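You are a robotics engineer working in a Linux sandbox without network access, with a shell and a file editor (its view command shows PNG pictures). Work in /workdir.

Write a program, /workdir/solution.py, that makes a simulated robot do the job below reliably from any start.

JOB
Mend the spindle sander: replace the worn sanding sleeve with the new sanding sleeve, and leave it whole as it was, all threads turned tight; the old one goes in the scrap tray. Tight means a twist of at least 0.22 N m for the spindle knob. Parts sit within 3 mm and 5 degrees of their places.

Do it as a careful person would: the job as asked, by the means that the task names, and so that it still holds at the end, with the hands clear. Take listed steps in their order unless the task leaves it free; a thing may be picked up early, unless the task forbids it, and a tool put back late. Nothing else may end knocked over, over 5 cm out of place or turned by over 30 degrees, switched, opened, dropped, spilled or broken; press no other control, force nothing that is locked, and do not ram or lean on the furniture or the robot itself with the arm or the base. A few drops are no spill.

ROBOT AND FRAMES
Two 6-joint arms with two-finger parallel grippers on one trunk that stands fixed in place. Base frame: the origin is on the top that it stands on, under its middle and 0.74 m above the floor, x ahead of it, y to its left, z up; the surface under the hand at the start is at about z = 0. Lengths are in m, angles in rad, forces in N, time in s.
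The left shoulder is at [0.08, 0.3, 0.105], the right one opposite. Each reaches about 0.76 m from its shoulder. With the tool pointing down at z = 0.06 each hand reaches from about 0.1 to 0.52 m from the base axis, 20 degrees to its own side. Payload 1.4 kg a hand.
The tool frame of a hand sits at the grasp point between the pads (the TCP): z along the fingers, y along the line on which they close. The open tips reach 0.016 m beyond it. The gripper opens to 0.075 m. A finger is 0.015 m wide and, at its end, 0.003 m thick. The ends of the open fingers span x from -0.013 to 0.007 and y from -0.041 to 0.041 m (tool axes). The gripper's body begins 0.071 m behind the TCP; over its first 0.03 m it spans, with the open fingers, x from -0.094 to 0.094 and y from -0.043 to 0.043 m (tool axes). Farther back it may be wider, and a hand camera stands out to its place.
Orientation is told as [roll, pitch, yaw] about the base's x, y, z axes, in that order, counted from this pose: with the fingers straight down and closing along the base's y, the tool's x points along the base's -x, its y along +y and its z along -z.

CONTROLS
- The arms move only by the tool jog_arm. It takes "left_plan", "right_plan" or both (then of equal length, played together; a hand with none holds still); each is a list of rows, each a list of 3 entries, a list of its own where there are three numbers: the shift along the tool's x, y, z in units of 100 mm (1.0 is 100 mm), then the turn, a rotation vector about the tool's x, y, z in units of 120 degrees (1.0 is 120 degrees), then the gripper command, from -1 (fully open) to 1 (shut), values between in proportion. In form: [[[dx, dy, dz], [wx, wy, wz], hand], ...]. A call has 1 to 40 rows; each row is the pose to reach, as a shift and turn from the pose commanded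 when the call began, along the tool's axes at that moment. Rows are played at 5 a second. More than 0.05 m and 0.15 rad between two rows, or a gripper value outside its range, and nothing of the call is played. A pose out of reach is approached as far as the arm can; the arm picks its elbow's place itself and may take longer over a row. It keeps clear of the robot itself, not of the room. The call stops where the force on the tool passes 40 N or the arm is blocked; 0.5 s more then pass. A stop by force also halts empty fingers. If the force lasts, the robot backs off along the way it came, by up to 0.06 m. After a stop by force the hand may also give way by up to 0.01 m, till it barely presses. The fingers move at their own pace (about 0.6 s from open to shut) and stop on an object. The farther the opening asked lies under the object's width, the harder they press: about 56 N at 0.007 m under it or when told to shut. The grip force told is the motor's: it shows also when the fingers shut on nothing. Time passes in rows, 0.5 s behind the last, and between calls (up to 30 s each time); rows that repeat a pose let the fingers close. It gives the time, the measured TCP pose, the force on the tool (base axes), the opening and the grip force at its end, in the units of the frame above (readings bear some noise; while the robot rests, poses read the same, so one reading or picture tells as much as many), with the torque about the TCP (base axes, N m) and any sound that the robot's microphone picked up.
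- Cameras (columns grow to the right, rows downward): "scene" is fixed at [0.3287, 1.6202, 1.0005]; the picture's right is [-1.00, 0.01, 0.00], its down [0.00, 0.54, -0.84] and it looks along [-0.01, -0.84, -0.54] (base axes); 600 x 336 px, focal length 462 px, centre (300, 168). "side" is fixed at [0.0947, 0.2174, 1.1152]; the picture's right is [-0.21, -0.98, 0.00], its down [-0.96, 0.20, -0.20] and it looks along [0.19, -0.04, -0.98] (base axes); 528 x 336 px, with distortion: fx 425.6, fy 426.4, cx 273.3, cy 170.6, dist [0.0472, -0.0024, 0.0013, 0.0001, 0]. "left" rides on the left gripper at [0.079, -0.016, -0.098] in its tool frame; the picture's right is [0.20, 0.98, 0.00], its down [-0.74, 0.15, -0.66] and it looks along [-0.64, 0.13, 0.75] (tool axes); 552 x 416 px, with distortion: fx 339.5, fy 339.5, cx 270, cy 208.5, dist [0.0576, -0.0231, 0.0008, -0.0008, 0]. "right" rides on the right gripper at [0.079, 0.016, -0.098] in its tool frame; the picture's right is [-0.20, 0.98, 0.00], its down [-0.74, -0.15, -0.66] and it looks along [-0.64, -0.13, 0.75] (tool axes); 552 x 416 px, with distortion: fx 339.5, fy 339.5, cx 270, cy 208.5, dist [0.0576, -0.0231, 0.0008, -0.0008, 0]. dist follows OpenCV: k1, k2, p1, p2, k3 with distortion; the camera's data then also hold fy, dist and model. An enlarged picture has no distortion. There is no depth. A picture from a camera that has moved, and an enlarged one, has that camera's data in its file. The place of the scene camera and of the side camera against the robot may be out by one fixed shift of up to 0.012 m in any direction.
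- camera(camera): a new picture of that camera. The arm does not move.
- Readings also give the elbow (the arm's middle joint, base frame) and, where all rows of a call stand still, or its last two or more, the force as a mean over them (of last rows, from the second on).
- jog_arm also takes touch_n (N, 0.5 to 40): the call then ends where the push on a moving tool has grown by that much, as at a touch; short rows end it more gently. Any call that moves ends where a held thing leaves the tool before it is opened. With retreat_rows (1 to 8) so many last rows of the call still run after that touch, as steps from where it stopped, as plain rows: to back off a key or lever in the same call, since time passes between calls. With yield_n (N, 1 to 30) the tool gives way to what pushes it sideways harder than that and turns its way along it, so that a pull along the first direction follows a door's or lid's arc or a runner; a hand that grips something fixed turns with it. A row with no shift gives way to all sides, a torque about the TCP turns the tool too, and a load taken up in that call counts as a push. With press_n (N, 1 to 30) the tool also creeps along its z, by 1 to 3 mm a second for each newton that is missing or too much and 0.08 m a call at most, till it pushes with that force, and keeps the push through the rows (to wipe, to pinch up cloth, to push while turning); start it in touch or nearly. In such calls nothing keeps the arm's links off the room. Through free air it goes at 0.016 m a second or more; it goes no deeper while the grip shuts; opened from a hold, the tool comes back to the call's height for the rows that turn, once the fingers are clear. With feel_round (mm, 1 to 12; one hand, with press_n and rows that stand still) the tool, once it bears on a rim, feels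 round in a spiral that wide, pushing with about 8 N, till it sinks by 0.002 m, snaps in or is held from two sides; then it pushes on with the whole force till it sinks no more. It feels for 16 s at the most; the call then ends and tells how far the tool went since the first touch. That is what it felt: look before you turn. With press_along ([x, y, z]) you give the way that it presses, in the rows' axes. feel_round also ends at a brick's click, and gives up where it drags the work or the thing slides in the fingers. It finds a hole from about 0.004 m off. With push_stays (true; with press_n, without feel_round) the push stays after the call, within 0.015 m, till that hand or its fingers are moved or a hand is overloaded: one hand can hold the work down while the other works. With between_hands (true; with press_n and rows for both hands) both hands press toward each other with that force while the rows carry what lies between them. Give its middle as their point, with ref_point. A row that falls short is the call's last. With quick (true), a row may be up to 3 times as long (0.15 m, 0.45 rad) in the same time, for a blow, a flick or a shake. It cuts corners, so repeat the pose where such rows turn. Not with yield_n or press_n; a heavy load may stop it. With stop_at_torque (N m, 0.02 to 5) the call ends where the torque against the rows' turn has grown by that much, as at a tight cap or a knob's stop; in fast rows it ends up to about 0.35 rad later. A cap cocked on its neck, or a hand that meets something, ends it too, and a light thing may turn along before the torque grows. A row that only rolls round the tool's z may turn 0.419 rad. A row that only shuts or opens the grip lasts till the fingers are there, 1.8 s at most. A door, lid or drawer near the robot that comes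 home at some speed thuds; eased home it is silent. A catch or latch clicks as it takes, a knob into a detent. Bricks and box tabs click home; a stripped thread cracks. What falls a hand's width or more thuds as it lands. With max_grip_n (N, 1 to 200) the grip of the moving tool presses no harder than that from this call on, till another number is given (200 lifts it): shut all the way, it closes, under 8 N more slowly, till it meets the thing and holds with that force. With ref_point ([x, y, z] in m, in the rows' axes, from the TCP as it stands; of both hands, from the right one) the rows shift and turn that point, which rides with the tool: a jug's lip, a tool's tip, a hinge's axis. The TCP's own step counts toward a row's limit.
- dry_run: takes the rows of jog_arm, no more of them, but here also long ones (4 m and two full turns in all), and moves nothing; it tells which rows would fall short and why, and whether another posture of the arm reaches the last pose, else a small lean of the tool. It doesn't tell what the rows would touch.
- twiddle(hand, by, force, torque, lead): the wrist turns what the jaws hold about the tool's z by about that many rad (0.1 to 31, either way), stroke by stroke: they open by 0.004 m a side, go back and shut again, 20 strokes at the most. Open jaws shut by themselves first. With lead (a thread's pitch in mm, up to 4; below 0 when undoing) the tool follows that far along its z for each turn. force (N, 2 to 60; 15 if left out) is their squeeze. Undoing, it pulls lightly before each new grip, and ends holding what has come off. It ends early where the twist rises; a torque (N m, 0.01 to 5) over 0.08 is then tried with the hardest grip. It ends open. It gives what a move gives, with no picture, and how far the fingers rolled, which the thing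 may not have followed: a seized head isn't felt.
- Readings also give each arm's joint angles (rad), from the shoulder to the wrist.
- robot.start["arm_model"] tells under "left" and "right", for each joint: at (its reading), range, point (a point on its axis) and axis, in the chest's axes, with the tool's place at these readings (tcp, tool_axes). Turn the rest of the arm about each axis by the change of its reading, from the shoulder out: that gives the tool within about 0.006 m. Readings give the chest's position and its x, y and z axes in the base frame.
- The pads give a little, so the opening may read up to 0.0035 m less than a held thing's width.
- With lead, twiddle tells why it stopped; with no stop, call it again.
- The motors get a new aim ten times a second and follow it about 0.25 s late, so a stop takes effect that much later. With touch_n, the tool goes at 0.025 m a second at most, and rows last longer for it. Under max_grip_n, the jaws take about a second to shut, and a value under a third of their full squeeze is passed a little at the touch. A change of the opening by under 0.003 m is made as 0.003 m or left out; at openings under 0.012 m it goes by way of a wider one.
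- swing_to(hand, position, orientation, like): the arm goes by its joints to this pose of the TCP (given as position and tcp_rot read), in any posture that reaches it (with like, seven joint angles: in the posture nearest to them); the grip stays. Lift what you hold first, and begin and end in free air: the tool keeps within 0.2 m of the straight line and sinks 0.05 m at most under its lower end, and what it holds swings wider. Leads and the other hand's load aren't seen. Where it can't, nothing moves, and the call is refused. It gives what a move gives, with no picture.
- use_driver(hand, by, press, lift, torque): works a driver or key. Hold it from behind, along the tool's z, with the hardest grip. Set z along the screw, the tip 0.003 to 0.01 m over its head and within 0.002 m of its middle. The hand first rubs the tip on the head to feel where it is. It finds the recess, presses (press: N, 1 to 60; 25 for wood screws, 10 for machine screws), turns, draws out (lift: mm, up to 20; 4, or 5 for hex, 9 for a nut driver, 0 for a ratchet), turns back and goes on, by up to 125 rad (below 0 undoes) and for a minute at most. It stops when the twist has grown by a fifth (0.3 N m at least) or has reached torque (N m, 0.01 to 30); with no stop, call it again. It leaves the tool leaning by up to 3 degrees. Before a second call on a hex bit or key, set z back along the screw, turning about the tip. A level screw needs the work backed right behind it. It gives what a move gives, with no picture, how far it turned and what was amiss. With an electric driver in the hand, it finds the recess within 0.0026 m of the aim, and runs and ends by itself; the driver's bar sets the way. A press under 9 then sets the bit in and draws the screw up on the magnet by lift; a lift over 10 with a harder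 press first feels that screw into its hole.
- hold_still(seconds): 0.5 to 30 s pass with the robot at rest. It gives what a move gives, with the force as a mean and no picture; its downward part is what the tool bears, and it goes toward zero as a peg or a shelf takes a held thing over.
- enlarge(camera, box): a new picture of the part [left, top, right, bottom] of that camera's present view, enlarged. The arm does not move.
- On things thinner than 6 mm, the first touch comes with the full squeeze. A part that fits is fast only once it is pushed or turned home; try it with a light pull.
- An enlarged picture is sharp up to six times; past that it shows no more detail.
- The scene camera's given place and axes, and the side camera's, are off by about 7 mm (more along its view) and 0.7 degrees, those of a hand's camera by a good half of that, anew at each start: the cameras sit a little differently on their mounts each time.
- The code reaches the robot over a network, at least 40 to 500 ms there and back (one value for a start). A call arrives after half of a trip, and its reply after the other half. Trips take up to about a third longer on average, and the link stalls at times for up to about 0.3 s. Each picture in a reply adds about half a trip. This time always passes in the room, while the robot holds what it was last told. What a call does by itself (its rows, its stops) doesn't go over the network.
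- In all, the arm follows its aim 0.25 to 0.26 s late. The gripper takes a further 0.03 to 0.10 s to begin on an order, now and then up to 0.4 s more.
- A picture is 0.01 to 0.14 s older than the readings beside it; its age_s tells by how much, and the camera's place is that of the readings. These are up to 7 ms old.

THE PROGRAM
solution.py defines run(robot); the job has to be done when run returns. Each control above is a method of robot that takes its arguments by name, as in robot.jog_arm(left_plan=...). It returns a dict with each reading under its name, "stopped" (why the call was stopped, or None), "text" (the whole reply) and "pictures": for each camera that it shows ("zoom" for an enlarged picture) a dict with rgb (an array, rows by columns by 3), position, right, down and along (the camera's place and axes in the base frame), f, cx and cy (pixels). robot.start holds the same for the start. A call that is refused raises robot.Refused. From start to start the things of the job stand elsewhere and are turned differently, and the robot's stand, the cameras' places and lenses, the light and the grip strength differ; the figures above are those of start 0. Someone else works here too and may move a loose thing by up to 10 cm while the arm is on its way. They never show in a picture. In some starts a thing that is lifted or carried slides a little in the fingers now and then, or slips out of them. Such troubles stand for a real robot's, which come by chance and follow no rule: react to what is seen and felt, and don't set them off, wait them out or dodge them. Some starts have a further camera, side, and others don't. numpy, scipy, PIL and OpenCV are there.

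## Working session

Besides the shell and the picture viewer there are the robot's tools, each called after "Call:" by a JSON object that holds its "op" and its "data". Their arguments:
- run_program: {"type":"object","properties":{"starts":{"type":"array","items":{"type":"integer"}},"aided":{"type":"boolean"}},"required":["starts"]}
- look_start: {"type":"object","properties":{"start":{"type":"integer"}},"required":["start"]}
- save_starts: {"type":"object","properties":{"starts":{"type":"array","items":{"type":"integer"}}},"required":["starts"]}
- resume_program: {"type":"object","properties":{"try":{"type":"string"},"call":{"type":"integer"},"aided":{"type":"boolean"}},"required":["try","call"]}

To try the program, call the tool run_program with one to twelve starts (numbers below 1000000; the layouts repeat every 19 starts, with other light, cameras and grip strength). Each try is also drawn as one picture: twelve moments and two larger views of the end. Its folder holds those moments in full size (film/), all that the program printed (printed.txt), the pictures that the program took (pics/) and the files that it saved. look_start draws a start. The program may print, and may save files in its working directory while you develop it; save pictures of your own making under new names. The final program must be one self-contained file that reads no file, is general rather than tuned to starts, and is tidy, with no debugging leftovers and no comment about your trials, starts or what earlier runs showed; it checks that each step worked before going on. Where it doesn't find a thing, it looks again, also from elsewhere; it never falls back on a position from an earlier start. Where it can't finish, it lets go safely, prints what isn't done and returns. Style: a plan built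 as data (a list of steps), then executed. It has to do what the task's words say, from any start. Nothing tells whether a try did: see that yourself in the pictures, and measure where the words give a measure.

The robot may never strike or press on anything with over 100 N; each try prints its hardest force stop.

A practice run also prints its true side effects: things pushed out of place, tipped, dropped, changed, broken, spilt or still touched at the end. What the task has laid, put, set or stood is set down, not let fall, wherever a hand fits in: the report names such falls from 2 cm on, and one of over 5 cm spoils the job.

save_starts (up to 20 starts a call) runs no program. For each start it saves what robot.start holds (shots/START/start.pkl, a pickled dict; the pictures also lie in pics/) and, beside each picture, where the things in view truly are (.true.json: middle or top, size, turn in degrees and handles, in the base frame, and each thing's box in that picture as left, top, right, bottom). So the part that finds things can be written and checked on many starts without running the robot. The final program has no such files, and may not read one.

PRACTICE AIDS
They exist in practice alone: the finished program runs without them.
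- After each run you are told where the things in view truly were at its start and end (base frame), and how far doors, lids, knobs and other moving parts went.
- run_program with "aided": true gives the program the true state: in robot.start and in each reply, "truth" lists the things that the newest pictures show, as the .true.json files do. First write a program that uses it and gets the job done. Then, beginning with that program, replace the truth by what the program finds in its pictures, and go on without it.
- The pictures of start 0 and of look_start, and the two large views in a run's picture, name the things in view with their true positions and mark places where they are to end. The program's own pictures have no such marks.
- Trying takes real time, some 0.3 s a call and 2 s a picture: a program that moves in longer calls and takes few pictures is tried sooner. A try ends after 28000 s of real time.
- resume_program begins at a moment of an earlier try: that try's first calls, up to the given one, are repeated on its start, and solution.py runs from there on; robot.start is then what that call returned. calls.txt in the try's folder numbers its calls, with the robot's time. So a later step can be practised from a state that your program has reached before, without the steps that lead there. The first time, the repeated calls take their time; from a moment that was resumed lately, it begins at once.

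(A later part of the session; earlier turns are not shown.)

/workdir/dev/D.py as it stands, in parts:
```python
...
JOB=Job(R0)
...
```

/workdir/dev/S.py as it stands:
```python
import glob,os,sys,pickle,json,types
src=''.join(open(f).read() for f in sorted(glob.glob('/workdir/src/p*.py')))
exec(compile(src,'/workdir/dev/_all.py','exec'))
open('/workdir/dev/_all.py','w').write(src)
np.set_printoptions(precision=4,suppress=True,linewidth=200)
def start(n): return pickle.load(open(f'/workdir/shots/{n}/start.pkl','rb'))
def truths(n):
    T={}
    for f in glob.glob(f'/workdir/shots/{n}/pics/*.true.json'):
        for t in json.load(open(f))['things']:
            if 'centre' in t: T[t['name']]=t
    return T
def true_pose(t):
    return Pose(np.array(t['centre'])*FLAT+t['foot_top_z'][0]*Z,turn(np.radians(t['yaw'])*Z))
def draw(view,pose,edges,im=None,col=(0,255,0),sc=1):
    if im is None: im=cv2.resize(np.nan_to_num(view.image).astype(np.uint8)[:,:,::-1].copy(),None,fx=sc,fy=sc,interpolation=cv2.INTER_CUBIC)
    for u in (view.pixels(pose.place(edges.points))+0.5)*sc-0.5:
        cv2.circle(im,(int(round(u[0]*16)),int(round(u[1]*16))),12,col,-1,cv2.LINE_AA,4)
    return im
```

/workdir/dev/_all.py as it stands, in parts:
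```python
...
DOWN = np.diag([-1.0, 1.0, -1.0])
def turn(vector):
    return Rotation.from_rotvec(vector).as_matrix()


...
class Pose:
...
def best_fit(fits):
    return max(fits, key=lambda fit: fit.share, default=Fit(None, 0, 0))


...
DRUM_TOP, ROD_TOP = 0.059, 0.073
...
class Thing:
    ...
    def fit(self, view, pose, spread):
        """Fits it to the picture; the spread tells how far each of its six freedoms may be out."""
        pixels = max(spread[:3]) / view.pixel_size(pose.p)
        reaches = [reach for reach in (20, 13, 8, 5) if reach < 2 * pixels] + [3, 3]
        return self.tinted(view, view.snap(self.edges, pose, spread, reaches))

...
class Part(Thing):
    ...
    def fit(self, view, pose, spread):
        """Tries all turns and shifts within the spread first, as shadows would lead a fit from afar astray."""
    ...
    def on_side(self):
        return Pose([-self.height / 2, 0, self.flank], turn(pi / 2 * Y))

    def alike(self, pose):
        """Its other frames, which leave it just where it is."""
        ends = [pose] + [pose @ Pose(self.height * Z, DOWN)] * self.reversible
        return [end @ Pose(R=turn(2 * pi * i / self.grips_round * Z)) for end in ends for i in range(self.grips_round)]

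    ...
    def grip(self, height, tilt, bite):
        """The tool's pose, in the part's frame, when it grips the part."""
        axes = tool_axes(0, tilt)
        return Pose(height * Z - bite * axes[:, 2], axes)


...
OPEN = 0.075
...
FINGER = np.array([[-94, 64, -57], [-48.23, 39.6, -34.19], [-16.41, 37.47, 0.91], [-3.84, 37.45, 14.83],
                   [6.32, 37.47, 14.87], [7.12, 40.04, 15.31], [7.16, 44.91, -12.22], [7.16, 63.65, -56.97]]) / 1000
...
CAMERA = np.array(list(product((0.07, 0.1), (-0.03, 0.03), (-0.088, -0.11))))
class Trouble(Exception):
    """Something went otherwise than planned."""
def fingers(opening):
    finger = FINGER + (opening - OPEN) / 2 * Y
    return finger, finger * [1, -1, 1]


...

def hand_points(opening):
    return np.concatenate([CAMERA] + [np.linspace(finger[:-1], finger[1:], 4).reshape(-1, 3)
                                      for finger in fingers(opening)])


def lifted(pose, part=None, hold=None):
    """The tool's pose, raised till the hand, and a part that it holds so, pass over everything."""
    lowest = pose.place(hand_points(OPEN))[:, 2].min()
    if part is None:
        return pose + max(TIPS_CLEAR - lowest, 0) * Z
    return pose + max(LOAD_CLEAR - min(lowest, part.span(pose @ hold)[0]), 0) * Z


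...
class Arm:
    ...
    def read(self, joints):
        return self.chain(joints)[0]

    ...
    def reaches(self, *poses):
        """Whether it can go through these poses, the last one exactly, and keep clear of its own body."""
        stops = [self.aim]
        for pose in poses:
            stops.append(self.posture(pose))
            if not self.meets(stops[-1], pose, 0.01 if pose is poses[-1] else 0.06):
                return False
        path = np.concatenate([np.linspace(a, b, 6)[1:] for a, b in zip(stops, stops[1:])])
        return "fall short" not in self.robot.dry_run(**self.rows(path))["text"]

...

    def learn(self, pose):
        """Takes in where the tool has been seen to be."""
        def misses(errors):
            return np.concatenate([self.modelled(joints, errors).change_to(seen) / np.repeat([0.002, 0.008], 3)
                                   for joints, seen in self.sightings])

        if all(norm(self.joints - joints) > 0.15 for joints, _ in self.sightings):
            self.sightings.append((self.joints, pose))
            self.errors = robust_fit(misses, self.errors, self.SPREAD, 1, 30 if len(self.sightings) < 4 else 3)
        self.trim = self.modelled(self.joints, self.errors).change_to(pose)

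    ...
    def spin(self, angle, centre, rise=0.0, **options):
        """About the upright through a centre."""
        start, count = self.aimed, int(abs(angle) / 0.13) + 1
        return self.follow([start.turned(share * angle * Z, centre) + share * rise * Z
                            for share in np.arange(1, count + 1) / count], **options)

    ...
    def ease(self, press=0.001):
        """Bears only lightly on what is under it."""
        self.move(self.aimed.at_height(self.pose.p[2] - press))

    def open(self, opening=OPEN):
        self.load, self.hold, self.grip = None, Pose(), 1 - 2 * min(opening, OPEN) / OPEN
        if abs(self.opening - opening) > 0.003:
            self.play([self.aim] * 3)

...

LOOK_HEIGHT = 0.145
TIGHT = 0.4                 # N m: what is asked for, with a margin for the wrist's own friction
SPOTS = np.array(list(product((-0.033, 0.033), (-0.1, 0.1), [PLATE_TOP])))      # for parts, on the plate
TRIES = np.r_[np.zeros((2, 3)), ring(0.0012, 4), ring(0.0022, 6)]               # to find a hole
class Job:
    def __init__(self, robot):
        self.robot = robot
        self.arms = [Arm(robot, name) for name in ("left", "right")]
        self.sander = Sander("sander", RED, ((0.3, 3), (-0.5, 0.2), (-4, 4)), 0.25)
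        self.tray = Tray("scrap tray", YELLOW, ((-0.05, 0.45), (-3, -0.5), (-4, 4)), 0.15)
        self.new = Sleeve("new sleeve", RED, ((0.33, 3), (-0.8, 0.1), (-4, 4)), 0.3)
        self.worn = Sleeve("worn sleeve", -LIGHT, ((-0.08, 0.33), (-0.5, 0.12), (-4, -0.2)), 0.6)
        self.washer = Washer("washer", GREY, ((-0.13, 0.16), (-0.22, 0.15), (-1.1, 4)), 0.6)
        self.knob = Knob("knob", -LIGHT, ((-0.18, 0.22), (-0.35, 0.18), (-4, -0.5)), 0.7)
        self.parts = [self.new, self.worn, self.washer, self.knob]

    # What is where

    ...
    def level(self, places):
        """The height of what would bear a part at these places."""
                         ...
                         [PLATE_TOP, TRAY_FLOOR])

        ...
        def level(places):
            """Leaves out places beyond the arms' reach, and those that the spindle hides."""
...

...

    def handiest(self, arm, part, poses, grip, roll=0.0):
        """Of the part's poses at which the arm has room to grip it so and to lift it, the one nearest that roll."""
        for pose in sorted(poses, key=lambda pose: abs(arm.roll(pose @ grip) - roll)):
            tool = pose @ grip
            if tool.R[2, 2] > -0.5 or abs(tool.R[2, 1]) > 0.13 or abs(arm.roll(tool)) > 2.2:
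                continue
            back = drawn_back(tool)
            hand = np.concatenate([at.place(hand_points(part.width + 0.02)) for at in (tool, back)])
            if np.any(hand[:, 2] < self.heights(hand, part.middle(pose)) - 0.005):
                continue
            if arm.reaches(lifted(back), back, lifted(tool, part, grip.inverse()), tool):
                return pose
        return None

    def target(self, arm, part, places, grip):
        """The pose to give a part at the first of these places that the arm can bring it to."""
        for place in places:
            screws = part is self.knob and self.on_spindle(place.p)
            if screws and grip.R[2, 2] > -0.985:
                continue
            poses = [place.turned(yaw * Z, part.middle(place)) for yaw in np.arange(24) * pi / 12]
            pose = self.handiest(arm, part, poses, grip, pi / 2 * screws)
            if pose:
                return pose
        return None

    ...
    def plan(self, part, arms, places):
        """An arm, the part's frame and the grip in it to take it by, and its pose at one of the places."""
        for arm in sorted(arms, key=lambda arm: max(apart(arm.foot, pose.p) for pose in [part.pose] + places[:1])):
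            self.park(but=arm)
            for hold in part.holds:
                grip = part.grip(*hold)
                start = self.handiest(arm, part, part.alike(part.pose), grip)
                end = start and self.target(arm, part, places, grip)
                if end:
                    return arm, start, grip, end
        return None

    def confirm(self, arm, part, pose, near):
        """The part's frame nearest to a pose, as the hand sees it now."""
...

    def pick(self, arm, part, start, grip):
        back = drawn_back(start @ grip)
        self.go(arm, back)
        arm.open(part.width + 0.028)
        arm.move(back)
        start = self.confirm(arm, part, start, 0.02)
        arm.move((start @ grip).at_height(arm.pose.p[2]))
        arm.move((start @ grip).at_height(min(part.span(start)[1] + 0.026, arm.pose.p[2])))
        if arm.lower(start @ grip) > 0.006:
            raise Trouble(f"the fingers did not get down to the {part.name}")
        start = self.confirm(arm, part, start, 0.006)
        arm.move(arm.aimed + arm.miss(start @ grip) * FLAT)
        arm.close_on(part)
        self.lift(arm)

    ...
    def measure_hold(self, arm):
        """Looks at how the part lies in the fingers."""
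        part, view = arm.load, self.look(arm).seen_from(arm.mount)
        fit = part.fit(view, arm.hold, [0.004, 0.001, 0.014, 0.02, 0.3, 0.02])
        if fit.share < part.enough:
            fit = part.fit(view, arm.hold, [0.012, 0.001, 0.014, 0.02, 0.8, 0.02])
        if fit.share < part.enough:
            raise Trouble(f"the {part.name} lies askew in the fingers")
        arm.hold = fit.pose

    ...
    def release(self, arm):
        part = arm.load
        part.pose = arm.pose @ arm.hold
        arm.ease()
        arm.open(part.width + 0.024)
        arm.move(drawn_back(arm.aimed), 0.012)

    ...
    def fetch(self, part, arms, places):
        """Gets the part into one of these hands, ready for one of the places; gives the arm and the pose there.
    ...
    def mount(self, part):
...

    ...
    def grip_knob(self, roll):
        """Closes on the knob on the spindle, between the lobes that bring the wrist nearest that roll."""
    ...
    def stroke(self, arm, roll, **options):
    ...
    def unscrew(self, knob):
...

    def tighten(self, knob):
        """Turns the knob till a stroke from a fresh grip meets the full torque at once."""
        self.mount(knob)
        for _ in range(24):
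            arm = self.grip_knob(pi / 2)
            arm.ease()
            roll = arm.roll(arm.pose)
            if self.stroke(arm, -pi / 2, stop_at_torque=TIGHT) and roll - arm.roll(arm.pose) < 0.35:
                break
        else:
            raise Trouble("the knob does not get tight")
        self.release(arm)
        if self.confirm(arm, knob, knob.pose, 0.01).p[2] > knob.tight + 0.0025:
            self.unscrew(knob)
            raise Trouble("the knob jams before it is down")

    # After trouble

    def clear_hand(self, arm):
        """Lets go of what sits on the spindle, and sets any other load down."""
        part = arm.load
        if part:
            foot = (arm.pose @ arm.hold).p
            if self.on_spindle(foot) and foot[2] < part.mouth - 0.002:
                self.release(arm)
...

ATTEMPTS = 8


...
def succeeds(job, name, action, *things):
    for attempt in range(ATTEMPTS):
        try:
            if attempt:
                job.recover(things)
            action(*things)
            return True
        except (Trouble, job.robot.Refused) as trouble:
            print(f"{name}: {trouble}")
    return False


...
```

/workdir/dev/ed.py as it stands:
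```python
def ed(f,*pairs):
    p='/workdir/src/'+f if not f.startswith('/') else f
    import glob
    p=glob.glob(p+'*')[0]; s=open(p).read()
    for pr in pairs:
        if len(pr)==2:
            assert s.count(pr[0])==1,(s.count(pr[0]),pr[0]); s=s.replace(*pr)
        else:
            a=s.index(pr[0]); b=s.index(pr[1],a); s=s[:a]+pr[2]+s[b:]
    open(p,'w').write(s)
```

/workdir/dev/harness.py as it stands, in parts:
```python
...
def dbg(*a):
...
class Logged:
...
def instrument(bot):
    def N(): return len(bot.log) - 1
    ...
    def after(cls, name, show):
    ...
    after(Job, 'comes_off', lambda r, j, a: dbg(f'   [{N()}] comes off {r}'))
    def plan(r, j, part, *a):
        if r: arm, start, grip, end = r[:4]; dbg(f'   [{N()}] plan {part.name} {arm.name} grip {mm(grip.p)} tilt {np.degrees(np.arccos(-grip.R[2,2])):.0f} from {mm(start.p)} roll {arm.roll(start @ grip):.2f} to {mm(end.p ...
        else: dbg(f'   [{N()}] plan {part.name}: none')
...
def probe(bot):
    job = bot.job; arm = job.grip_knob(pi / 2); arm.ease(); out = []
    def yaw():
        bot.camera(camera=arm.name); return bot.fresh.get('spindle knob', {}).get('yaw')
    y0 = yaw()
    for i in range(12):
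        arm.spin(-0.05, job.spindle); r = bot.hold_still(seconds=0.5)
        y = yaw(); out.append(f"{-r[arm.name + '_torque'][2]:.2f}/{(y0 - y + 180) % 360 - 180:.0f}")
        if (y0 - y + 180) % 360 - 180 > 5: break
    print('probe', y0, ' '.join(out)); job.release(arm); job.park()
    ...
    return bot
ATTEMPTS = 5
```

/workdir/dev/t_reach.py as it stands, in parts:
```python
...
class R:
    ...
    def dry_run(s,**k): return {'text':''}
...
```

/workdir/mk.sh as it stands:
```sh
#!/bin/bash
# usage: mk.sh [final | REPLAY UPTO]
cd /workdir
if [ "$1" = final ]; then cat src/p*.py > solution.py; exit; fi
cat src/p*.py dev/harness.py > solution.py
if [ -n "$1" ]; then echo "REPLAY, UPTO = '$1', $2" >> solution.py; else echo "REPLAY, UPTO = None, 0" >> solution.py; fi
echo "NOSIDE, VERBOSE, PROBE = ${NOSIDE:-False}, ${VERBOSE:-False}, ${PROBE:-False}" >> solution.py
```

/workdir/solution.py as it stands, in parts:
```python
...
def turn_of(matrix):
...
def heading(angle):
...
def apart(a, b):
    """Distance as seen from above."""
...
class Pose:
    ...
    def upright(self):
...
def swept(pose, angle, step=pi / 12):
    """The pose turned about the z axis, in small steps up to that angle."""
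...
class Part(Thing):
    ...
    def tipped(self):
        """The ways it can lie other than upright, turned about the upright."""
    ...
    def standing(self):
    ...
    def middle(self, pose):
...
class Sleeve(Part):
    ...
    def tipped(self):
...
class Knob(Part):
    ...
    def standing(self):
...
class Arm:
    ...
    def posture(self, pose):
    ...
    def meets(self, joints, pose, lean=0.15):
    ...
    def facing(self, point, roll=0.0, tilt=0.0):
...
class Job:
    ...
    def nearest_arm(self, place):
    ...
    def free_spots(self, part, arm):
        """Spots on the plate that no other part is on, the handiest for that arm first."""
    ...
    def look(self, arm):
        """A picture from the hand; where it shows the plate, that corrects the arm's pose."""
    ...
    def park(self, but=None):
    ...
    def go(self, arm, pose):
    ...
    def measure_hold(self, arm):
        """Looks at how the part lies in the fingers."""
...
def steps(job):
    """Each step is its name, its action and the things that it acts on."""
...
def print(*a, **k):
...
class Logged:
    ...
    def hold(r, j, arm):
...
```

```bash
cd /workdir; grep -E "hold .*(knob.*tilt [1-9]|10.9|38.8|36.3|tilt 3.3)" runs/028*/debug.txt | cut -c1-190; sed -n '/plan new sleeve/,/Done: put the new/p' runs/028_start7/debug.txt | cut -c1-170; cd dev; export OPENBLAS_NUM_THREADS=1; python3 ov.py 028_start0,028_start16,028_start7,028_start11,028_start4,028_start13 "name=='knob' and 325<n<390 and norm(v.pose.p)<0.14" 300
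```

```text
runs/028_start0/debug.txt:   [156] hold [-0.6 -0.2 22.2] knob share 0.78 n 28 at [244.1 264.9  86.5] tilt 0.8 err [-0.5 -0.5 -1.2] yaw -146.0 truetilt 1 z [0.086, 0.115]
runs/028_start0/debug.txt:   [364] hold [-2.1 -0.3 23.6] knob share 0.62 n 23 at [269.4 167.1  75.8] tilt 7.2 err [-0.9 -1.1 -0.1] yaw -71.0 truetilt 7 z [0.072, 0.106]
runs/028_start11/debug.txt:   [153] hold [-0.2 -0.  23.2] knob share 0.71 n 26 at [240.  261.   85.8] tilt 0.2 err [-0.5 -0.4 -0.9] yaw -150.0 truetilt 1 z [0.086, 0.114]
runs/028_start11/debug.txt:   [353] hold [-0.8 -0.3 23.8] knob share 0.53 n 19 at [273.2 162.7  75.2] tilt 1.7 err [ 0.4 -0.1 -1.6] yaw -79.0 truetilt 1 z [0.076, 0.105]
runs/028_start12/debug.txt:   [164] hold [ 0.8 -0.2 21. ] knob share 0.73 n 27 at [ 193.8 -149.2   84.2] tilt 0.6 err [-0.9 -0.5 -0.6] yaw 1.0 truetilt 1 z [0.084, 0.113]
runs/028_start12/debug.txt:   [235] hold [ 0.4 -0.1 32.9] worn sleeve share 0.70 n 59 at [246.9  56.8  86.6] tilt 3.3 err [-1.   0.3  3.8] yaw -40.0 truetilt 2 z [0.082, 0.134]
runs/028_start12/debug.txt:   [272] hold [-1.  -0.1 38.8] new sleeve share 0.73 n 64 at [ 286.8 -195.9   56.4] tilt 0.3 err [-0.6  0.2 -0.3] yaw -74.0 truetilt 0 z [0.057, 0.108]
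runs/028_start12/debug.txt:   [349] hold [-1.1  0.2 22. ] knob share 0.62 n 23 at [ 285.1 -194.    77.5] tilt 0.6 err [-0.2  0.1 -1.3] yaw 78.0 truetilt 1 z [0.078, 0.106]
runs/028_start13/debug.txt:   [152] hold [ 2.2 -0.1 21.5] knob share 0.70 n 26 at [ 238.8 -140.3   85. ] tilt 1.0 err [-0.1 -1.  -0.8] yaw -162.0 truetilt 1 z [0.084, 0.113]
runs/028_start16/debug.txt:   [337] hold [-2.1  0.3 23.3] knob share 0.69 n 21 at [266.5 -38.   75.2] tilt 7.7 err [ 1.2 -0.7 -0.7] yaw -80.0 truetilt 8 z [0.071, 0.107]
runs/028_start18/debug.txt:   [348] hold [-0.8  0.2 22.1] knob share 0.62 n 20 at [269.5 -47.6  73.7] tilt 0.4 err [ 0.2 -1.3 -1. ] yaw -90.0 truetilt 1 z [0.074, 0.102]
runs/028_start4/debug.txt:   [155] hold [-0.2 -0.1 22. ] knob share 0.79 n 28 at [255.2 264.9  87.3] tilt 1.2 err [-1.   0.1 -0.5] yaw -147.0 truetilt 1 z [0.087, 0.116]
runs/028_start4/debug.txt:   [347] hold [-0.3 -0.2 21.4] knob share 0.55 n 20 at [277.1 166.1  77.4] tilt 0.9 err [ 0.4 -0.5 -0.3] yaw -72.0 truetilt 1 z [0.077, 0.106]
runs/028_start5/debug.txt:   [152] hold [ 1.7 -0.2 21.5] knob share 0.68 n 26 at [ 226.8 -123.5   84.8] tilt 0.6 err [-0.9 -1.3  0. ] yaw -159.0 truetilt 1 z [0.084, 0.113]
runs/028_start5/debug.txt:   [225] hold [-1.4 -0.1 32.7] worn sleeve share 0.70 n 61 at [471.6 191.1  88.1] tilt 3.3 err [-4.   3.  -3.6] yaw -69.0 truetilt 4 z [0.089, 0.144]
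runs/028_start6/debug.txt:   [233] hold [ 1.4  0.3 36.3] worn sleeve share 0.76 n 59 at [198.5 207.3  86.2] tilt 0.2 err [-0.7 -0.1  0.5] yaw -179.0 truetilt 0 z [0.086, 0.136]
runs/028_start7/debug.txt:   [265] hold [10.9 -0.2 27.2] new sleeve share 0.84 n 42 at [269.8 183.3  64. ] tilt 0.1 err [-0.6 -0.   0.3] yaw -134.0 truetilt 1 z [0.063, 0.114]
   [242] plan new sleeve left grip [ 0.  0. 34.] tilt 23 from [ 254.2 -118.9   -0.1] roll 0.05 to [270.3 182.4   8. ] roll 0.02
   [247] search new sleeve share 0.90 n 116 at [ 252.5 -118.7    1.2] tilt 0.4 err [-2.1  0.3  1.5] yaw -152.0 truetilt 0 z [0.0, 0.051]
   [256] lower left 0.0 lag [0.2 0.7 3.1] miss [-0.1 -0.  -0. ]
   [257] search new sleeve share 0.85 n 96 at [ 252.2 -118.7    0.7] tilt 0.4 err [-2.3  0.3  1. ] yaw -152.0 truetilt 0 z [0.0, 0.051]
   [259] closed left on new sleeve 0.0425
   [264] settled [ 0.3 -0.7  0. ]
   [265] sight left n 97 [ 0.4 -0.1  0.1] [ 0.19 -0.08 -0.07]
   [265] hold [10.9 -0.2 27.2] new sleeve share 0.84 n 42 at [269.8 183.3  64. ] tilt 0.1 err [-0.6 -0.   0.3] yaw -134.0 truetilt 1 z [0.063, 0.114]
   [268] settled [0.3 0.1 0.3]
   [274] lower left -0.0 lag [-0.6  1.7  0.4] miss [ 0.1 -0.   0. ]
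   [280] lower left 5.3 lag [0.1 2.  7.4] miss [-0.8  0.3 -5.3]
   [284] sight left n 150 [-0.1 -0.6 -0.3] [ 0.   -0.12  0.14]
   [284] spindle new sleeve share 0.80 n 104 at [271.6 182.4   8. ] tilt 0.1 err [0.3 0.  0.3] yaw -134.0 truetilt 0 z [0.008, 0.059]
Done: put the new sleeve on the drum
6
```

View /workdir/dev/v.png

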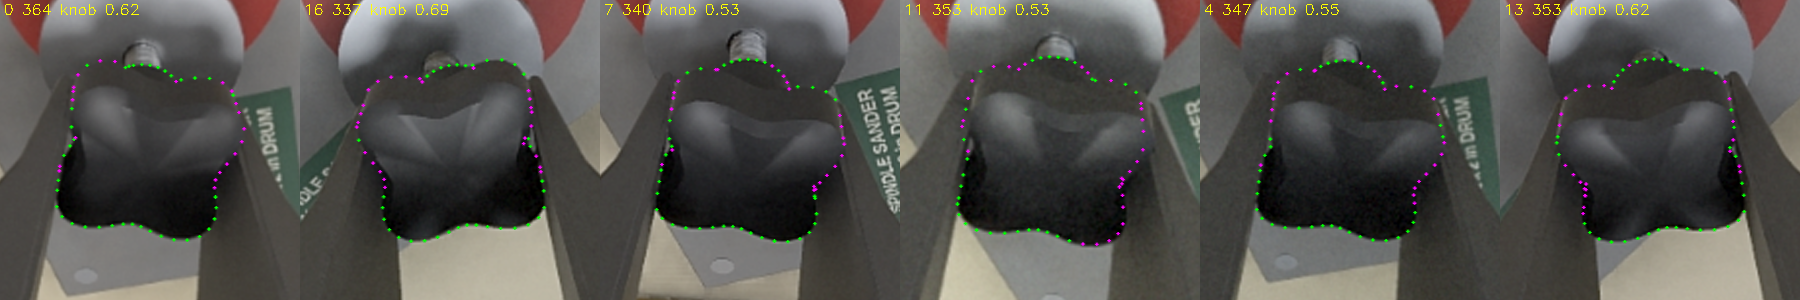

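```bash
cd /workdir; ./mk.sh; cat >> solution.py <<'EOF'
def _run(robot):
    import re
    job = Job(robot); arm = job.arms[1]; job.park()
    for az in (0.5, 1.4):
      for d in (0.09, 0.105, 0.12, 0.135, 0.15, 0.165, 0.18):
        out = []
        for roll in (-1.5, -1.2, -0.9, -0.6, -0.3, 0, 0.3, 0.6, 0.9, 1.2, 1.5):
            poses = [arm.facing(arm.foot + d * heading(az) + z * Z, roll) for z in np.arange(0.13, 0.029, -0.01)]
            js = [arm.posture(p) for p in poses]
            ok = [arm.meets(j, p, 0.02) for j, p in zip(js, poses)]
            path = np.concatenate([np.linspace(arm.aim, js[0], 8)[1:-1], js])
            t = robot.dry_run(**arm.rows(path))['text']
            if az == 0.5 and d == 0.135 and roll == 0: print(t)
            rows = [int(x) - 7 for x in re.findall(r'row (\d+): the arm would meet', t)]
            out.append(''.join('B' if i in rows else '.' if o else 'x' for i, o in enumerate(ok)) + ('!' if 'fall short' in t else ' '))
        print(az, f'{d:.3f}', ' '.join(out))
EOF
```

```text
(no output)
```

Call:
{"op": "run_program", "data": {"starts": [15], "aided": true}}

```text
start 15: the program ran to its end; ended at 44 s after 157 calls; force stops 0; side effects: none; picture: runs/029_start15/film.png
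truly, at the start (base frame, m): new sanding sleeve middle [0.19, -0.228, 0.025], turned 14.0 degrees; spindle washer middle [0.27, -0.035, 0.061], turned -90.0 degrees; spindle knob middle [0.27, -0.035, 0.077], turned -90.0 degrees; worn sanding sleeve middle [0.27, -0.035, 0.033], turned -90.0 degrees; scrap tray top [0.441, 0.251, 0.004], turned -114.0 degrees; scrap tray middle [0.441, 0.251, 0.02], turned -114.0 degrees; wide sanding sleeve middle [0.36, -0.375, 0.025], turned -90.0 degrees; spindle sander leaflet middle [0.596, -0.134, 0.133], turned -72.0 degrees; maple shelf bracket middle [0.698, 0.383, 0.01], turned -82.0 degrees; cherry shelf bracket middle [0.694, -0.465, 0.01], turned -104.0 degrees
truly, at the end (base frame, m): new sanding sleeve middle [0.19, -0.228, 0.025], turned 14.0 degrees; spindle washer middle [0.27, -0.035, 0.061], turned -90.0 degrees; spindle knob middle [0.27, -0.035, 0.077], turned -90.0 degrees; worn sanding sleeve middle [0.27, -0.035, 0.033], turned -90.0 degrees; scrap tray top [0.441, 0.251, 0.004], turned -114.0 degrees; wide sanding sleeve middle [0.36, -0.375, 0.025], turned -90.0 degrees; scrap tray middle [0.441, 0.251, 0.02], turned -114.0 degrees; spindle sander leaflet middle [0.596, -0.134, 0.133], turned -72.0 degrees
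0.5 0.090 xx.........! x..........! B..........! ...B.......! .......B...! ..B........! ..B........! .B.........! B..........! B..........! xx.........!
0.5 0.105 B..........! B..........! ....B......! ...........  ........B..! ....B......! ....B......! .....B.....! ....B......! .B.........! xB.........!
0.5 0.120 .....B.....! ......B....! ...........  ...........  ..........B! .....B.....! .....B.....! ......B....! ...........  ......B....! ......B....!
right hand would fall short: row 14, 15, 16, 17 (row 14: the arm would meet the robot's body; short by 0.012 m and 0.0 rad; no clear posture reaches the last pose from here; it does with the tool turned by [-0.244, 0.07, 0.0] rad about the base axes)
0.5 0.135 ...........  ...........  ...........  ...........  ...........  .......B...! ......B....! ........B..! ...........  ...........  ........... 
0.5 0.150 ...........  ...........  ...........  ...........  ...........  ........B..! ........B..! ...........  ...........  ...........  ........... 
0.5 0.165 ...........  ...........  ...........  ...........  ...........  ...........  ...........  ...........  ...........  ...........  ........... 
0.5 0.180 ...........  ...........  ...........  ...........  ...........  ...........  ...........  ...........  ...........  ...........  ........... 
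1.4 0.090 xx.........! x..........! B..........! .....B.....! ......B....! ..B........! ..B........! .B.........! B..........! B..........! xx.........!
1.4 0.105 B..........! B..........! ....B......! ......B....! ........B..! ....B......! ....B......! .....B.....! ....B......! B..........! x..........!
1.4 0.120 .....B.....! ......B....! ......B....! ...........  ..........B! .....B.....! .....B.....! ......B....! ......B....! ......B....! ...........!
1.4 0.135 ......B....! ......B....! ......B....! ...........  ...........  .......B...! ......B....! ......B....! ......B....! ......B....! ...........!
1.4 0.150 ......B....! .......B...! ...........  ...........  ...........  ........B..! ........B..! ...........  ........B..! ......B....! ...........!
1.4 0.165 ...........  ...........  ...........  ...........  ...........  ...........  ...........  ...........  ...........  ...........  ...........!
1.4 0.180 ...........  ...........  ...........  ...........  ...........  ...........  ...........  ...........  ...........  ...........  ...........!
calls 158 pictures 0 cpu 5
```

```bash
cd /workdir/dev; export OPENBLAS_NUM_THREADS=1; python3 - <<'EOF'
from ed import ed
ed('p4',
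("""def hand_points(opening):
""","def lifted(","""def hand_points(opening):
    \"\"\"Points on the hand camera and round the inner and outer faces of the fingers.\"\"\"
    inner = np.linspace(FINGER[:-1], FINGER[1:], 4).reshape(-1, 3)
    outer = inner * (X + Z) + np.interp(inner[:, 2:], FINGER[:4:-1, 2], FINGER[:4:-1, 1]) * Y
    finger = np.r_[inner, outer] + (opening - OPEN) / 2 * Y
    return np.r_[CAMERA, finger, finger * [1, -1, 1]]


"""),
("""        path = np.concatenate([np.linspace(a, b, 6)[1:] for a, b in zip(stops, stops[1:])])
""","""        stops += [np.clip(stops[-1] + [0, 0, 0.02, -0.02, 0, roll], *self.limits.T * 0.98) for roll in (-0.14, 0.14)]
        path = np.concatenate([np.linspace(a, b, 7)[1:] for a, b in zip(stops, stops[1:])])
"""),
('''"""Whether it can go through these poses, the last one exactly, and keep clear of its own body."""''',
 '''"""Whether it can go through these poses, the last one exactly, with room to spare round its own body."""'''),
("""    def learn(self, pose):""","""    def twist(self):
        \"\"\"The torque about the upright that the hand bears at rest.\"\"\"
        return self.robot.hold_still(seconds=0.5)[f"{self.name}_torque"][2]

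    def learn(self, pose):"""),
)
ed('p5',
("""TIGHT = 0.4                 # N m: what is asked for, with a margin for the wrist's own friction
""","""SNUG, TIGHT = 0.4, 0.65     # N m; the second is well over what is asked for, as the wrist's friction is in it
"""),
("""        self.parts = [self.new, self.worn, self.washer, self.knob]
""","""        self.parts = [self.new, self.worn, self.washer, self.knob]
        self.roll = 0.0     # of the wrist, for taking and laying things
"""),
("    def handiest(self, arm, part, poses, grip, roll=0.0):","    def handiest(self, arm, part, poses, grip, roll):"),
("hand_points(part.width + 0.02))","hand_points(part.width + GAP))"),
("arm.open(part.width + 0.028)","arm.open(part.width + GAP)"),
("arm.open(part.width + 0.024)","arm.open(part.width + GAP)"),
("LOOK_HEIGHT = 0.145\n","LOOK_HEIGHT = 0.145\nGAP = 0.026                 # by which the open fingers are wider than a part\n"),
("pose = self.handiest(arm, part, poses, grip, pi / 2 * screws)","pose = self.handiest(arm, part, poses, grip, pi / 2 if screws else self.roll)"),
("start = self.handiest(arm, part, part.alike(part.pose), grip)","start = self.handiest(arm, part, part.alike(part.pose), grip, self.roll)"),
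("""            fit = part.fit(view, arm.hold, [0.012, 0.001, 0.014, 0.02, 0.8, 0.02])
        if fit.share < part.enough:
""","""            fit = best_fit([fit, part.fit(view, arm.hold, [0.012, 0.001, 0.014, 0.02, 0.8, 0.02])])
        if fit.share < 0.85 * part.enough:
"""),
("    def tighten(self, knob):","    # After trouble","""    def run_down(self, knob):
        self.mount(knob)
        for _ in range(24):
            arm = self.grip_knob(pi / 2)
            arm.ease()
            if self.stroke(arm, -pi / 2, stop_at_torque=SNUG):
                return
        raise Trouble("the knob does not come down")

    def tighten(self, knob):
        \"\"\"Turns the knob on bit by bit till it bears the full torque at rest.\"\"\"
        self.run_down(knob)
        arm, twist = self.grip_knob(pi / 2), 0
        arm.ease()
        while twist < TIGHT and arm.roll(arm.aimed) > -pi / 2:
            arm.spin(-0.08, self.spindle)
            twist = arm.twist()
        arm.spin(0.1, self.spindle)
        self.release(arm)
        if twist < TIGHT:
            raise Trouble("the knob does not get tight")
        if self.confirm(arm, knob, knob.pose, 0.01).p[2] > knob.tight + 0.0025:
            self.unscrew(knob)
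            raise Trouble("the knob jams before it is down")
        print(f"The knob bears {twist:.2f} N m.")

"""),
)
ed('p6',
("ATTEMPTS = 8\n","ATTEMPTS = (0, 0, -0.8, 0.8, 0, -0.4, 0.4, 0)      # the roll of the wrist in each attempt at a step\n"),
("    for attempt in range(ATTEMPTS):\n","    for attempt, job.roll in enumerate(ATTEMPTS):\n"),
)
s=open('harness.py').read().replace("ATTEMPTS = 5\n","ATTEMPTS = ATTEMPTS[:6]\n")
s=s.replace("    def plan(r, j, part, *a):","    after(Arm, 'twist', lambda r, a: dbg(f'   [{N()}] twist {r} roll {a.roll(a.pose):.2f} w {a.opening}'))\n    def plan(r, j, part, *a):")
s=s.replace("{-r[arm.name + '_torque'][2]:.2f}","{r[arm.name + '_torque'][2]:.2f}")
open('harness.py','w').write(s)
EOF
python3 - <<'EOF'
from D import *
print(JOB.arms[0].limits); print(hand_points(0.075)[8:64]*1e3)
EOF
```

```text
[[-2.5831  3.0194]
 [-1.5359  2.0595]
 [ 0.0349  3.0543]
 [-1.5359  1.5359]
 [ 0.0349  3.1067]
 [-2.0595  2.0595]]
[[-94.      64.     -57.    ]
 [-48.23    39.6    -34.19  ]
 [-16.41    37.47     0.91  ]
 [ -3.84    37.45    14.83  ]
 [  6.32    37.47    14.87  ]
 [  7.12    40.04    15.31  ]
 [  7.16    44.91   -12.22  ]
 [-78.7433  55.8667 -49.3967]
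 [-37.6233  38.89   -22.49  ]
 [-12.22    37.4633   5.55  ]
 [ -0.4533  37.4567  14.8433]
 [  6.5867  38.3267  15.0167]
 [  7.1333  41.6633   6.1333]
 [  7.16    51.1567 -27.1367]
 [-63.4867  47.7333 -41.7933]
 [-27.0167  38.18   -10.79  ]
 [ -8.03    37.4567  10.19  ]
 [  2.9333  37.4633  14.8567]
 [  6.8533  39.1833  15.1633]
 [  7.1467  43.2867  -3.0433]
 [  7.16    57.4033 -42.0533]
 [-48.23    39.6    -34.19  ]
 [-16.41    37.47     0.91  ]
 [ -3.84    37.45    14.83  ]
 [  6.32    37.47    14.87  ]
 [  7.12    40.04    15.31  ]
 [  7.16    44.91   -12.22  ]
 [  7.16    63.65   -56.97  ]
 [-94.      63.65   -57.    ]
 [-48.23    54.1104 -34.19  ]
 [-16.41    42.5873   0.91  ]
 [ -3.84    40.1249  14.83  ]
 [  6.32    40.1178  14.87  ]
 [  7.12    40.04    15.31  ]
 [  7.16    44.91   -12.22  ]
 [-78.7433  60.4785 -49.3967]
 [-37.6233  49.2108 -22.49  ]
 [-12.22    41.7665   5.55  ]
 [ -0.4533  40.1226  14.8433]
 [  6.5867  40.0919  15.0167]
 [  7.1333  41.6633   6.1333]
 [  7.16    51.1567 -27.1367]
 [-63.4867  57.2945 -41.7933]
 [-27.0167  44.657  -10.79  ]
 [ -8.03    40.9457  10.19  ]
 [  2.9333  40.1202  14.8567]
 [  6.8533  40.0659  15.1633]
 [  7.1467  43.2867  -3.0433]
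 [  7.16    57.4033 -42.0533]
 [-48.23    54.1104 -34.19  ]
 [-16.41    42.5873   0.91  ]
 [ -3.84    40.1249  14.83  ]
 [  6.32    40.1178  14.87  ]
 [  7.12    40.04    15.31  ]
 [  7.16    44.91   -12.22  ]
 [  7.16    63.65   -56.97  ]]
```

```bash
cd /workdir/dev; export OPENBLAS_NUM_THREADS=1; python3 - <<'EOF'
from ed import ed
ed('p5',("        arm.spin(0.1, self.spindle)\n",""))
ed('p6',("    for attempt, job.roll in enumerate(ATTEMPTS):\n","    for attempt, roll in enumerate(ATTEMPTS):\n        job.roll = roll\n"))
EOF
cat > t_plan.py <<'EOF'
from D import *
import time
class Mock:
    Refused=RuntimeError; start=start(1)
    def dry_run(s,**k): return {'text':''}
j=Job(Mock()); j.park=lambda but=None:None
j.sander.pose=Pose([0.27,-0.035,0],turn(0*Z)); j.tray.pose=Pose([0.4,0.26,0])
key,mode=sys.argv[1:3]; part=getattr(j,key)
for at in eval(sys.argv[3]):
    out=[]; t0=time.time()
    for yaw in np.arange(0,pi*(2 if key=='knob' and mode=='side' else 1 if key!='knob' else 0.5),pi/8):
        for p in j.parts: p.pose=None
        p0=np.array([*at,0.]); p0[2]=j.level(p0[None])[0]
        rest=part.on_side() if mode=='side' else Pose(part.height*Z,DOWN)
        part.pose=Pose(p0,turn(yaw*Z))@rest
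        log=[]
        def pick(arm,part,start,grip): log.append(f"{arm.name[0]}{np.degrees(np.arctan2(grip.R[0,2],-grip.R[2,2])):.0f}")
        def put(arm,end): part.pose=end
        j.pick,j.put=pick,put
        try: j.fetch(part,[j.worker],[Pose(j.spindle+part.seat*Z)]); out.append('>'.join(log))
        except Trouble: out.append('>'.join(log)+'FAIL')
    print(at,' '.join(out),f'{time.time()-t0:.0f}s',flush=True)
EOF
timeout 550 python3 t_plan.py new side "[(0.27,-0.12),(0.27,0.06),(0.38,-0.1),(0.2,-0.22),(0.45,-0.2),(0.16,-0.05)]" & timeout 550 python3 t_plan.py knob side "[(0.27,-0.12),(0.24,-0.09),(0.38,-0.1),(0.16,-0.1)]" > k.txt; wait; cat k.txt
```

```text
(0.27, -0.12) r-43 r-43 r-43 r-43 r-43 r52 FAIL r-43 1s
(0.27, 0.06) r52 r-43 l52>r0 r-43 r-43 r-43 l-43>r0 r52 1s
(0.38, -0.1) FAIL FAIL r-43 r-43 r52 r52 FAIL FAIL 1s
(0.2, -0.22) FAIL r-43 r-43 FAIL r52 r52 r52 r52 1s
(0.45, -0.2) FAIL r-43 r-43 r52 r52 r52 FAIL FAIL 1s
(0.16, -0.05) r52 r-43 r-43 r-43 r-43 l-43>r0 l-43>r0 r52 1s
(0.27, -0.12) r90>r90>l-46>r0 r90>r90>l-46>r0 r134>r90>l-46>r0 r134>r90>l-46>r0 l-46>r0 r134>r90>l-46>r0 FAIL r46>r0 r-46>r0 r-46>r0 r-46>r0 r-46>r0 r-46>r0 r46>r0 r90>r90>l-46>r0 r90>r90>l-46>r0 5s
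(0.24, -0.09) FAIL r134>l-46>r0 r134>l-46>r0 r134>l-46>r0 r134>l-46>r0 r134>l-46>r0 FAIL r46>r0 r-46>r0 r-46>r0 r-46>r0 r-46>r0 r-46>r0 r46>r0 FAIL r134>l-46>r0 3s
(0.38, -0.1) r90>l-46>r0 r90>l-46>r0 r90>l-46>r0 l46>r0 l-46>r0 l-46>r0 r90>l-46>r0 FAIL r-46>r0 r-46>r0 r-46>r0 r-46>r0 r46>r0 r46>r0 r90>l-46>r0 r90>l-46>r0 4s
(0.16, -0.1) r90>l-46>r0 r90>l-46>r0 r90>l-46>r0 l-46>r0 l-46>r0 l-46>r0 l-46>r0 l46>r0 r46>r0 r-46>r0 r-46>r0 r-46>r0 r-46>r0 r-46>r0 r-46>r0 r90>l-46>r0 4s
```

```bash
cd /workdir/dev; export OPENBLAS_NUM_THREADS=1; python3 - <<'EOF'
from ed import ed
ed('p5',
("        posts = [(self.spindle, 0.02, ROD_TOP)]\n","        posts = [(self.spindle, 0.019, DRUM_TOP), (self.spindle, 0.004, ROD_TOP)]\n"),
("[spot @ part.on_side() for spot in spots] * (part is self.knob))","[spot @ part.on_side() for spot in spots if part.flank])"),
)
ed('p3',
("""(0.036, 0.9, 0), (0.036, -0.75, 0)]""","""(0.036, 0.9, 0), (0.036, -0.75, 0),
             (height / 2, pi / 2, 0)]"""),
("    reversible = True       # whether its two ends are alike\n","    reversible = True       # whether its two ends are alike\n    flank = None            # the height of its axis where it can lie on its side\n"),
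)
EOF
timeout 550 python3 t_plan.py new side "[(0.27,-0.12),(0.27,-0.095),(0.27,0.06),(0.38,-0.1),(0.2,-0.22),(0.45,-0.2),(0.16,-0.05)]" & (python3 t_plan.py knob side "[(0.27,-0.12),(0.24,-0.09),(0.38,-0.1)]"; python3 t_plan.py knob down "[(0.27,-0.12),(0.24,-0.09),(0.38,-0.1),(0.16,-0.1)]") > k.txt; wait; cat k.txt; grep -n "plan washer" ../runs/028_start15/debug.txt ../runs/027_start1/debug.txt ../runs/028_start6/debug.txt ../runs/028_start0/debug.txt| cut -c1-80
```

```text
(0.27, -0.12) r-43 r-43 r-43 r-43 r-43 r52 r90>r-43 r52 1s
(0.27, -0.095) FAIL r-43>r0 r-43>r0 r-43>r0 r-43>r0 r52 r52 FAIL 1s
(0.27, 0.06) r52 r-43 l52>r0 r-43 r-43 r-43 l-43>r0 r52 1s
(0.38, -0.1) r90>r-43 r90>r-43 r-43 r-43 r52 r52 r90>r-43 r90>r-43 2s
(0.2, -0.22) r90>r-43 r-43 r-43 r90>r-43 r52 r52 r52 r52 1s
(0.45, -0.2) r90>r-43 r-43 r-43 r52 r52 r52 r90>r-43 r90>r-43 1s
(0.16, -0.05) r52 r-43 r-43 r-43 r-43 l-43>r0 l-43>r0 r52 1s
(0.27, -0.12) r90>r90>l-46>r0 r90>r90>l-46>r0 r134>r90>l-46>r0 l-46>r0 l-46>r0 l-46>r0 FAIL r46>r0 r-46>r0 r-46>r0 r-46>r0 r-46>r0 r-46>r0 r46>r0 r90>r90>l-46>r0 r90>r90>l-46>r0 5s
(0.24, -0.09) r134>l-46>r0 r134>l-46>r0 l-46>r0 l-46>r0 r134>l-46>r0 r134>l-46>r0 l-46>r0 r46>r0 r-46>r0 r-46>r0 r-46>r0 r-46>r0 r-46>r0 r46>r0 r90>l-46>r0 r90>l-46>r0 4s
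(0.38, -0.1) r90>l-46>r0 r90>l-46>r0 r90>l-46>r0 l46>r0 l-46>r0 l-46>r0 r90>l-46>r0 FAIL r-46>r0 r-46>r0 r-46>r0 r-46>r0 r46>r0 r46>r0 r90>l-46>r0 r90>l-46>r0 4s
(0.27, -0.12) l134>r90>r90>l-46FAIL r134>r90>l-46>r0 FAIL FAIL 1s
(0.24, -0.09) l134>r46>r0 FAIL FAIL r134>l-46>r0 1s
(0.38, -0.1) FAIL FAIL FAIL FAIL 0s
(0.16, -0.1) FAIL FAIL FAIL FAIL 0s
../runs/028_start15/debug.txt:110:   [169] plan washer right grip [ 0.  0. 13.] 
../runs/027_start1/debug.txt:108:   [168] plan washer right grip [ 0.  0. 13.] t
../runs/027_start1/debug.txt:124:   [193] plan washer right grip [ 0.  0. 13.] t
../runs/027_start1/debug.txt:168:   [308] plan washer right grip [ 0.  0. 13.] t
../runs/028_start6/debug.txt:115:   [177] plan washer right grip [ 0.  0. 13.] t
../runs/028_start6/debug.txt:159:   [295] plan washer right grip [ 0.  0. 13.] t
../runs/028_start6/debug.txt:171:   [322] plan washer right grip [ 0.  0. 13.] t
../runs/028_start0/debug.txt:109:   [172] plan washer left grip [ 0.  0. 13.] ti
../runs/028_start0/debug.txt:152:   [286] plan washer left grip [ 0.  0. 13.] ti
../runs/028_start0/debug.txt:163:   [312] plan washer left grip [ 0.  0. 13.] ti
```

```bash
cd /workdir/dev; export OPENBLAS_NUM_THREADS=1; python3 - <<'EOF'
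from ed import ed
ed('p5',
("[spot @ part.on_side() for spot in spots if part.flank])","[spot @ rest for rest in part.lying() for spot in spots])"),
("        for _ in range(4):\n            spots","        for _ in range(6):\n            spots"),
)
ed('p3',
("    flank = None            # the height of its axis where it can lie on its side\n",""),
("""    def tipped(self):
        \"\"\"The ways it can lie other than upright, turned about the upright.\"\"\"
        return []
""","    def alike(","""    def standing(self):
        return [Pose()]

    def lying(self):
        \"\"\"How it can lie by itself other than upright.\"\"\"
        return []

    def on_side(self, axis_height):
        return Pose([-self.height / 2, 0, axis_height], turn(pi / 2 * Y))

    def rests(self):
        return self.standing() + [pose for rest in self.lying() * int(self.upset) for pose in swept(rest, 2 * pi)]

"""),
("    radius, flank, bore, height = 0.022, 0.022, 0.0193, 0.0506","    radius, bore, height = 0.022, 0.0193, 0.0506"),
("""    def tipped(self):
        return swept(self.on_side(), pi)
""","""    def lying(self):
        return [self.on_side(self.radius)]
"""),
("    radius, flank, hub, neck, height = 0.02, 0.0158, 0.009, 0.0164, 0.0265","    radius, hub, neck, height = 0.02, 0.009, 0.0164, 0.0265"),
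("""    def tipped(self):
        return swept(self.on_side(), 2 * pi) + swept(Pose(self.height * Z, DOWN), pi / 2)
""","""    def lying(self):
        return [self.on_side(0.0158), Pose(self.height * Z, DOWN)]
"""),
("pi - 0.8, 0.8 - pi), [0.007])]","pi - 0.8, 0.8 - pi, pi), [0.007])]"),
)
EOF
python3 t_plan.py knob down "[(0.27,-0.12),(0.24,-0.09),(0.38,-0.1),(0.16,-0.1)]"; cd ..; ./mk.sh 028_start15 167; cat > dev/off.py <<'EOF'
import sys
g={'__name__':'sol'}; exec(compile(open('/workdir/solution.py').read(),'/workdir/solution.py','exec'),g)
if len(sys.argv)>1: g['REPLAY'],g['UPTO']=sys.argv[1],int(sys.argv[2])
try: g['run'](None)
except SystemExit: pass
print('\n'.join(g['_dbg'][-int(sys.argv[3]) if len(sys.argv)>3 else -6:]))
EOF
python3 dev/off.py; sed -n 104,111p runs/028_start15/debug.txt; sed -n 165,172p runs/028_start15/calls.txt
```

```text
(0.27, -0.12) r180>r134>l-46>r0 r134>r90>l-46>r0 r180>r134>l-46>r0 r180>r134>l-46>r0 2s
(0.24, -0.09) l134>r46>r0 r180>r134>l-46>r0 r180>r134>l-46>r0 r134>l-46>r0 2s
(0.38, -0.1) r180>r180>r180>r180>r180>r180FAIL r180>r180>r180>r180>r180>r180FAIL r180>r180>r180>r180>r180>r180FAIL r180>r180>r180>r180>r180>r180FAIL 3s
(0.16, -0.1) r180>r180>r180>r180>r180>r180FAIL r180>r180>r180>r180>r180>r180FAIL r180>r180>r180>r180>r180>r180FAIL r180>r180>r180>r180>r180>r180FAIL 3s
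calls 168 pictures 34 cpu 14
   [160] lower left 0.4 lag [0.4 0.3 1.1] miss [-0.2  0.6 -0.4]
   [163] lower left 11.5 lag [1.1 1.3 6.2] miss [ -0.7  -0.4 -11.5]
   [167] sight right n 159 [ 0.7 -0.7  0.1] [-0.03  0.02 -0.07]
   [167] search knob share 0.78 n 43 at [ 238.7 -142.6   14.4] tilt 0.1 err [ 0.1 -1.  -0.3] yaw -164.0 truetilt 0 z [0.014, 0.042]
Done: lay the knob aside
calls 168 pictures 34 cpu 14
   [153] hold [ 1.2  0.1 23.5] knob share 0.82 n 28 at [ 237.  -139.9   85. ] tilt 0.2 err [-0.6 -0.4 -0.8] yaw -164.0 truetilt 0 z [0.085, 0.113]
   [160] lower left 0.4 lag [0.4 0.3 1.1] miss [-0.2  0.6 -0.4]
   [163] lower left 11.5 lag [1.1 1.3 6.2] miss [ -0.7  -0.4 -11.5]
   [167] sight right n 159 [ 0.7 -0.7  0.1] [-0.03  0.02 -0.07]
   [167] search knob share 0.78 n 43 at [ 238.7 -142.6   14.4] tilt 0.1 err [ 0.1 -1.  -0.3] yaw -164.0 truetilt 0 z [0.014, 0.042]
Done: lay the knob aside
   [169] plan washer right grip [ 0.  0. 13.] tilt 0 from [271.2 -41.7  59. ] roll -0.10 to [ 303.6 -141.9   14. ] roll -0.05
   [174] sight right n 181 [ 0.9  0.  -0. ] [-0.11  0.08 -0.1 ]
165 325.8 s jog_arm
166 327.7 s jog_arm
167 327.9 s camera
168 328.6 s dry_run
169 328.9 s dry_run
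170 330.0 s jog_arm
171 331.7 s jog_arm
172 333.2 s jog_arm
```

```bash
cd /workdir/dev; export OPENBLAS_NUM_THREADS=1; python3 - <<'EOF'
from ed import ed
ed('p5',
("""            spots = self.free_spots(part, self.nearest_arm(places[0].p))
""","""            spots = [spot for spot in self.free_spots(part, self.nearest_arm(places[0].p))
                     if apart(spot.p, part.middle(part.pose)) > 0.02]
"""))
EOF
python3 t_plan.py knob down "[(0.27,-0.12),(0.24,-0.09),(0.38,-0.1),(0.16,-0.1)]"; cd ..; ./mk.sh 028_start15 167; cat >> solution.py <<'EOF'
def _run(robot):
    job = Job(robot)
    for name, action, *things in steps(job)[:6]: action(*things)
    w, arm = job.washer, job.worker
    grip = w.grip(0, 0, 0.004)
    start = job.handiest(arm, w, w.alike(w.pose), grip, 0)
    try:
        job.pick(arm, w, start, grip)
        spot = job.free_spots(w, arm)[0]
        for i in range(6):
            job.measure_hold(arm); print(i, arm.hold.p, turn_of(DOWN @ arm.hold.R), arm.opening)
            job.go(arm, arm.facing(spot.p if i % 2 == 0 else job.spindle))
    except Trouble as t:
        print(t); job.look(arm); print(robot.fresh.get('spindle washer'))
EOF
```

```text
(0.27, -0.12) r180>r134>r90>r90>r90>r90FAIL r134>r90>r90>r90>r90>r90FAIL r180>r134>r90>r90>r90>r90FAIL r180>r134>r90>r90>r90>r90FAIL 3s
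(0.24, -0.09) l134>r46>r0 r180>r134>r90>r90>r90>r90FAIL r180>r134>r90>r90>r90>r90FAIL r134>l-46>r0 2s
(0.38, -0.1) r180>r180>r180>r134>r90>r90FAIL r180>r180>r180>r134>r90>r90FAIL r180>r180>r180>r134>r90>r90FAIL r180>r180>r180>r134>r90>r90FAIL 3s
(0.16, -0.1) r180>r180>r180>r134>r90>r90FAIL r180>r180>r180>r134>r90>r90FAIL r180>r180>r180>r134>r90>r90FAIL r180>r180>r180>r134>r90>r90FAIL 3s
```

Call:
{"op": "resume_program", "data": {"try": "028_start15", "call": 167, "aided": true}}

```text
start 15: the program ran to its end; ended at 365 s after 18 calls; force stops 0; side effects: none; picture: runs/030_start15/film.png
truly, at the start (base frame, m): new sanding sleeve middle [0.19, -0.228, 0.025], turned 14.0 degrees; spindle washer middle [0.27, -0.035, 0.061], turned -90.0 degrees; spindle knob middle [0.27, -0.035, 0.077], turned -90.0 degrees; worn sanding sleeve middle [0.27, -0.035, 0.033], turned -90.0 degrees; scrap tray top [0.441, 0.251, 0.004], turned -114.0 degrees; scrap tray middle [0.441, 0.251, 0.02], turned -114.0 degrees; wide sanding sleeve middle [0.36, -0.375, 0.025], turned -90.0 degrees; spindle sander leaflet middle [0.596, -0.134, 0.133], turned -72.0 degrees; maple shelf bracket middle [0.698, 0.383, 0.01], turned -82.0 degrees; cherry shelf bracket middle [0.694, -0.465, 0.01], turned -104.0 degrees
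truly, at the end (base frame, m): new sanding sleeve middle [0.19, -0.228, 0.025], turned 14.0 degrees; spindle washer middle [0.27, -0.035, 0.061], turned -90.0 degrees; spindle knob middle [0.238, -0.135, 0.028], turned -164.0 degrees; worn sanding sleeve middle [0.27, -0.035, 0.033], turned -90.0 degrees; scrap tray top [0.441, 0.251, 0.004], turned -114.0 degrees; scrap tray middle [0.441, 0.251, 0.02], turned -114.0 degrees; spindle sander leaflet middle [0.596, -0.134, 0.133], turned -72.0 degrees; wide sanding sleeve middle [0.36, -0.375, 0.025], turned -90.0 degrees
the washer slipped out of the fingers
{'name': 'spindle washer', 'centre': [0.27, -0.035, 0.061], 'size': [0.047, 0.047, 0.004], 'yaw': -90.0, 'tilt': 0, 'foot_top_z': [0.059, 0.063]}
calls 186 pictures 37 cpu 16
```

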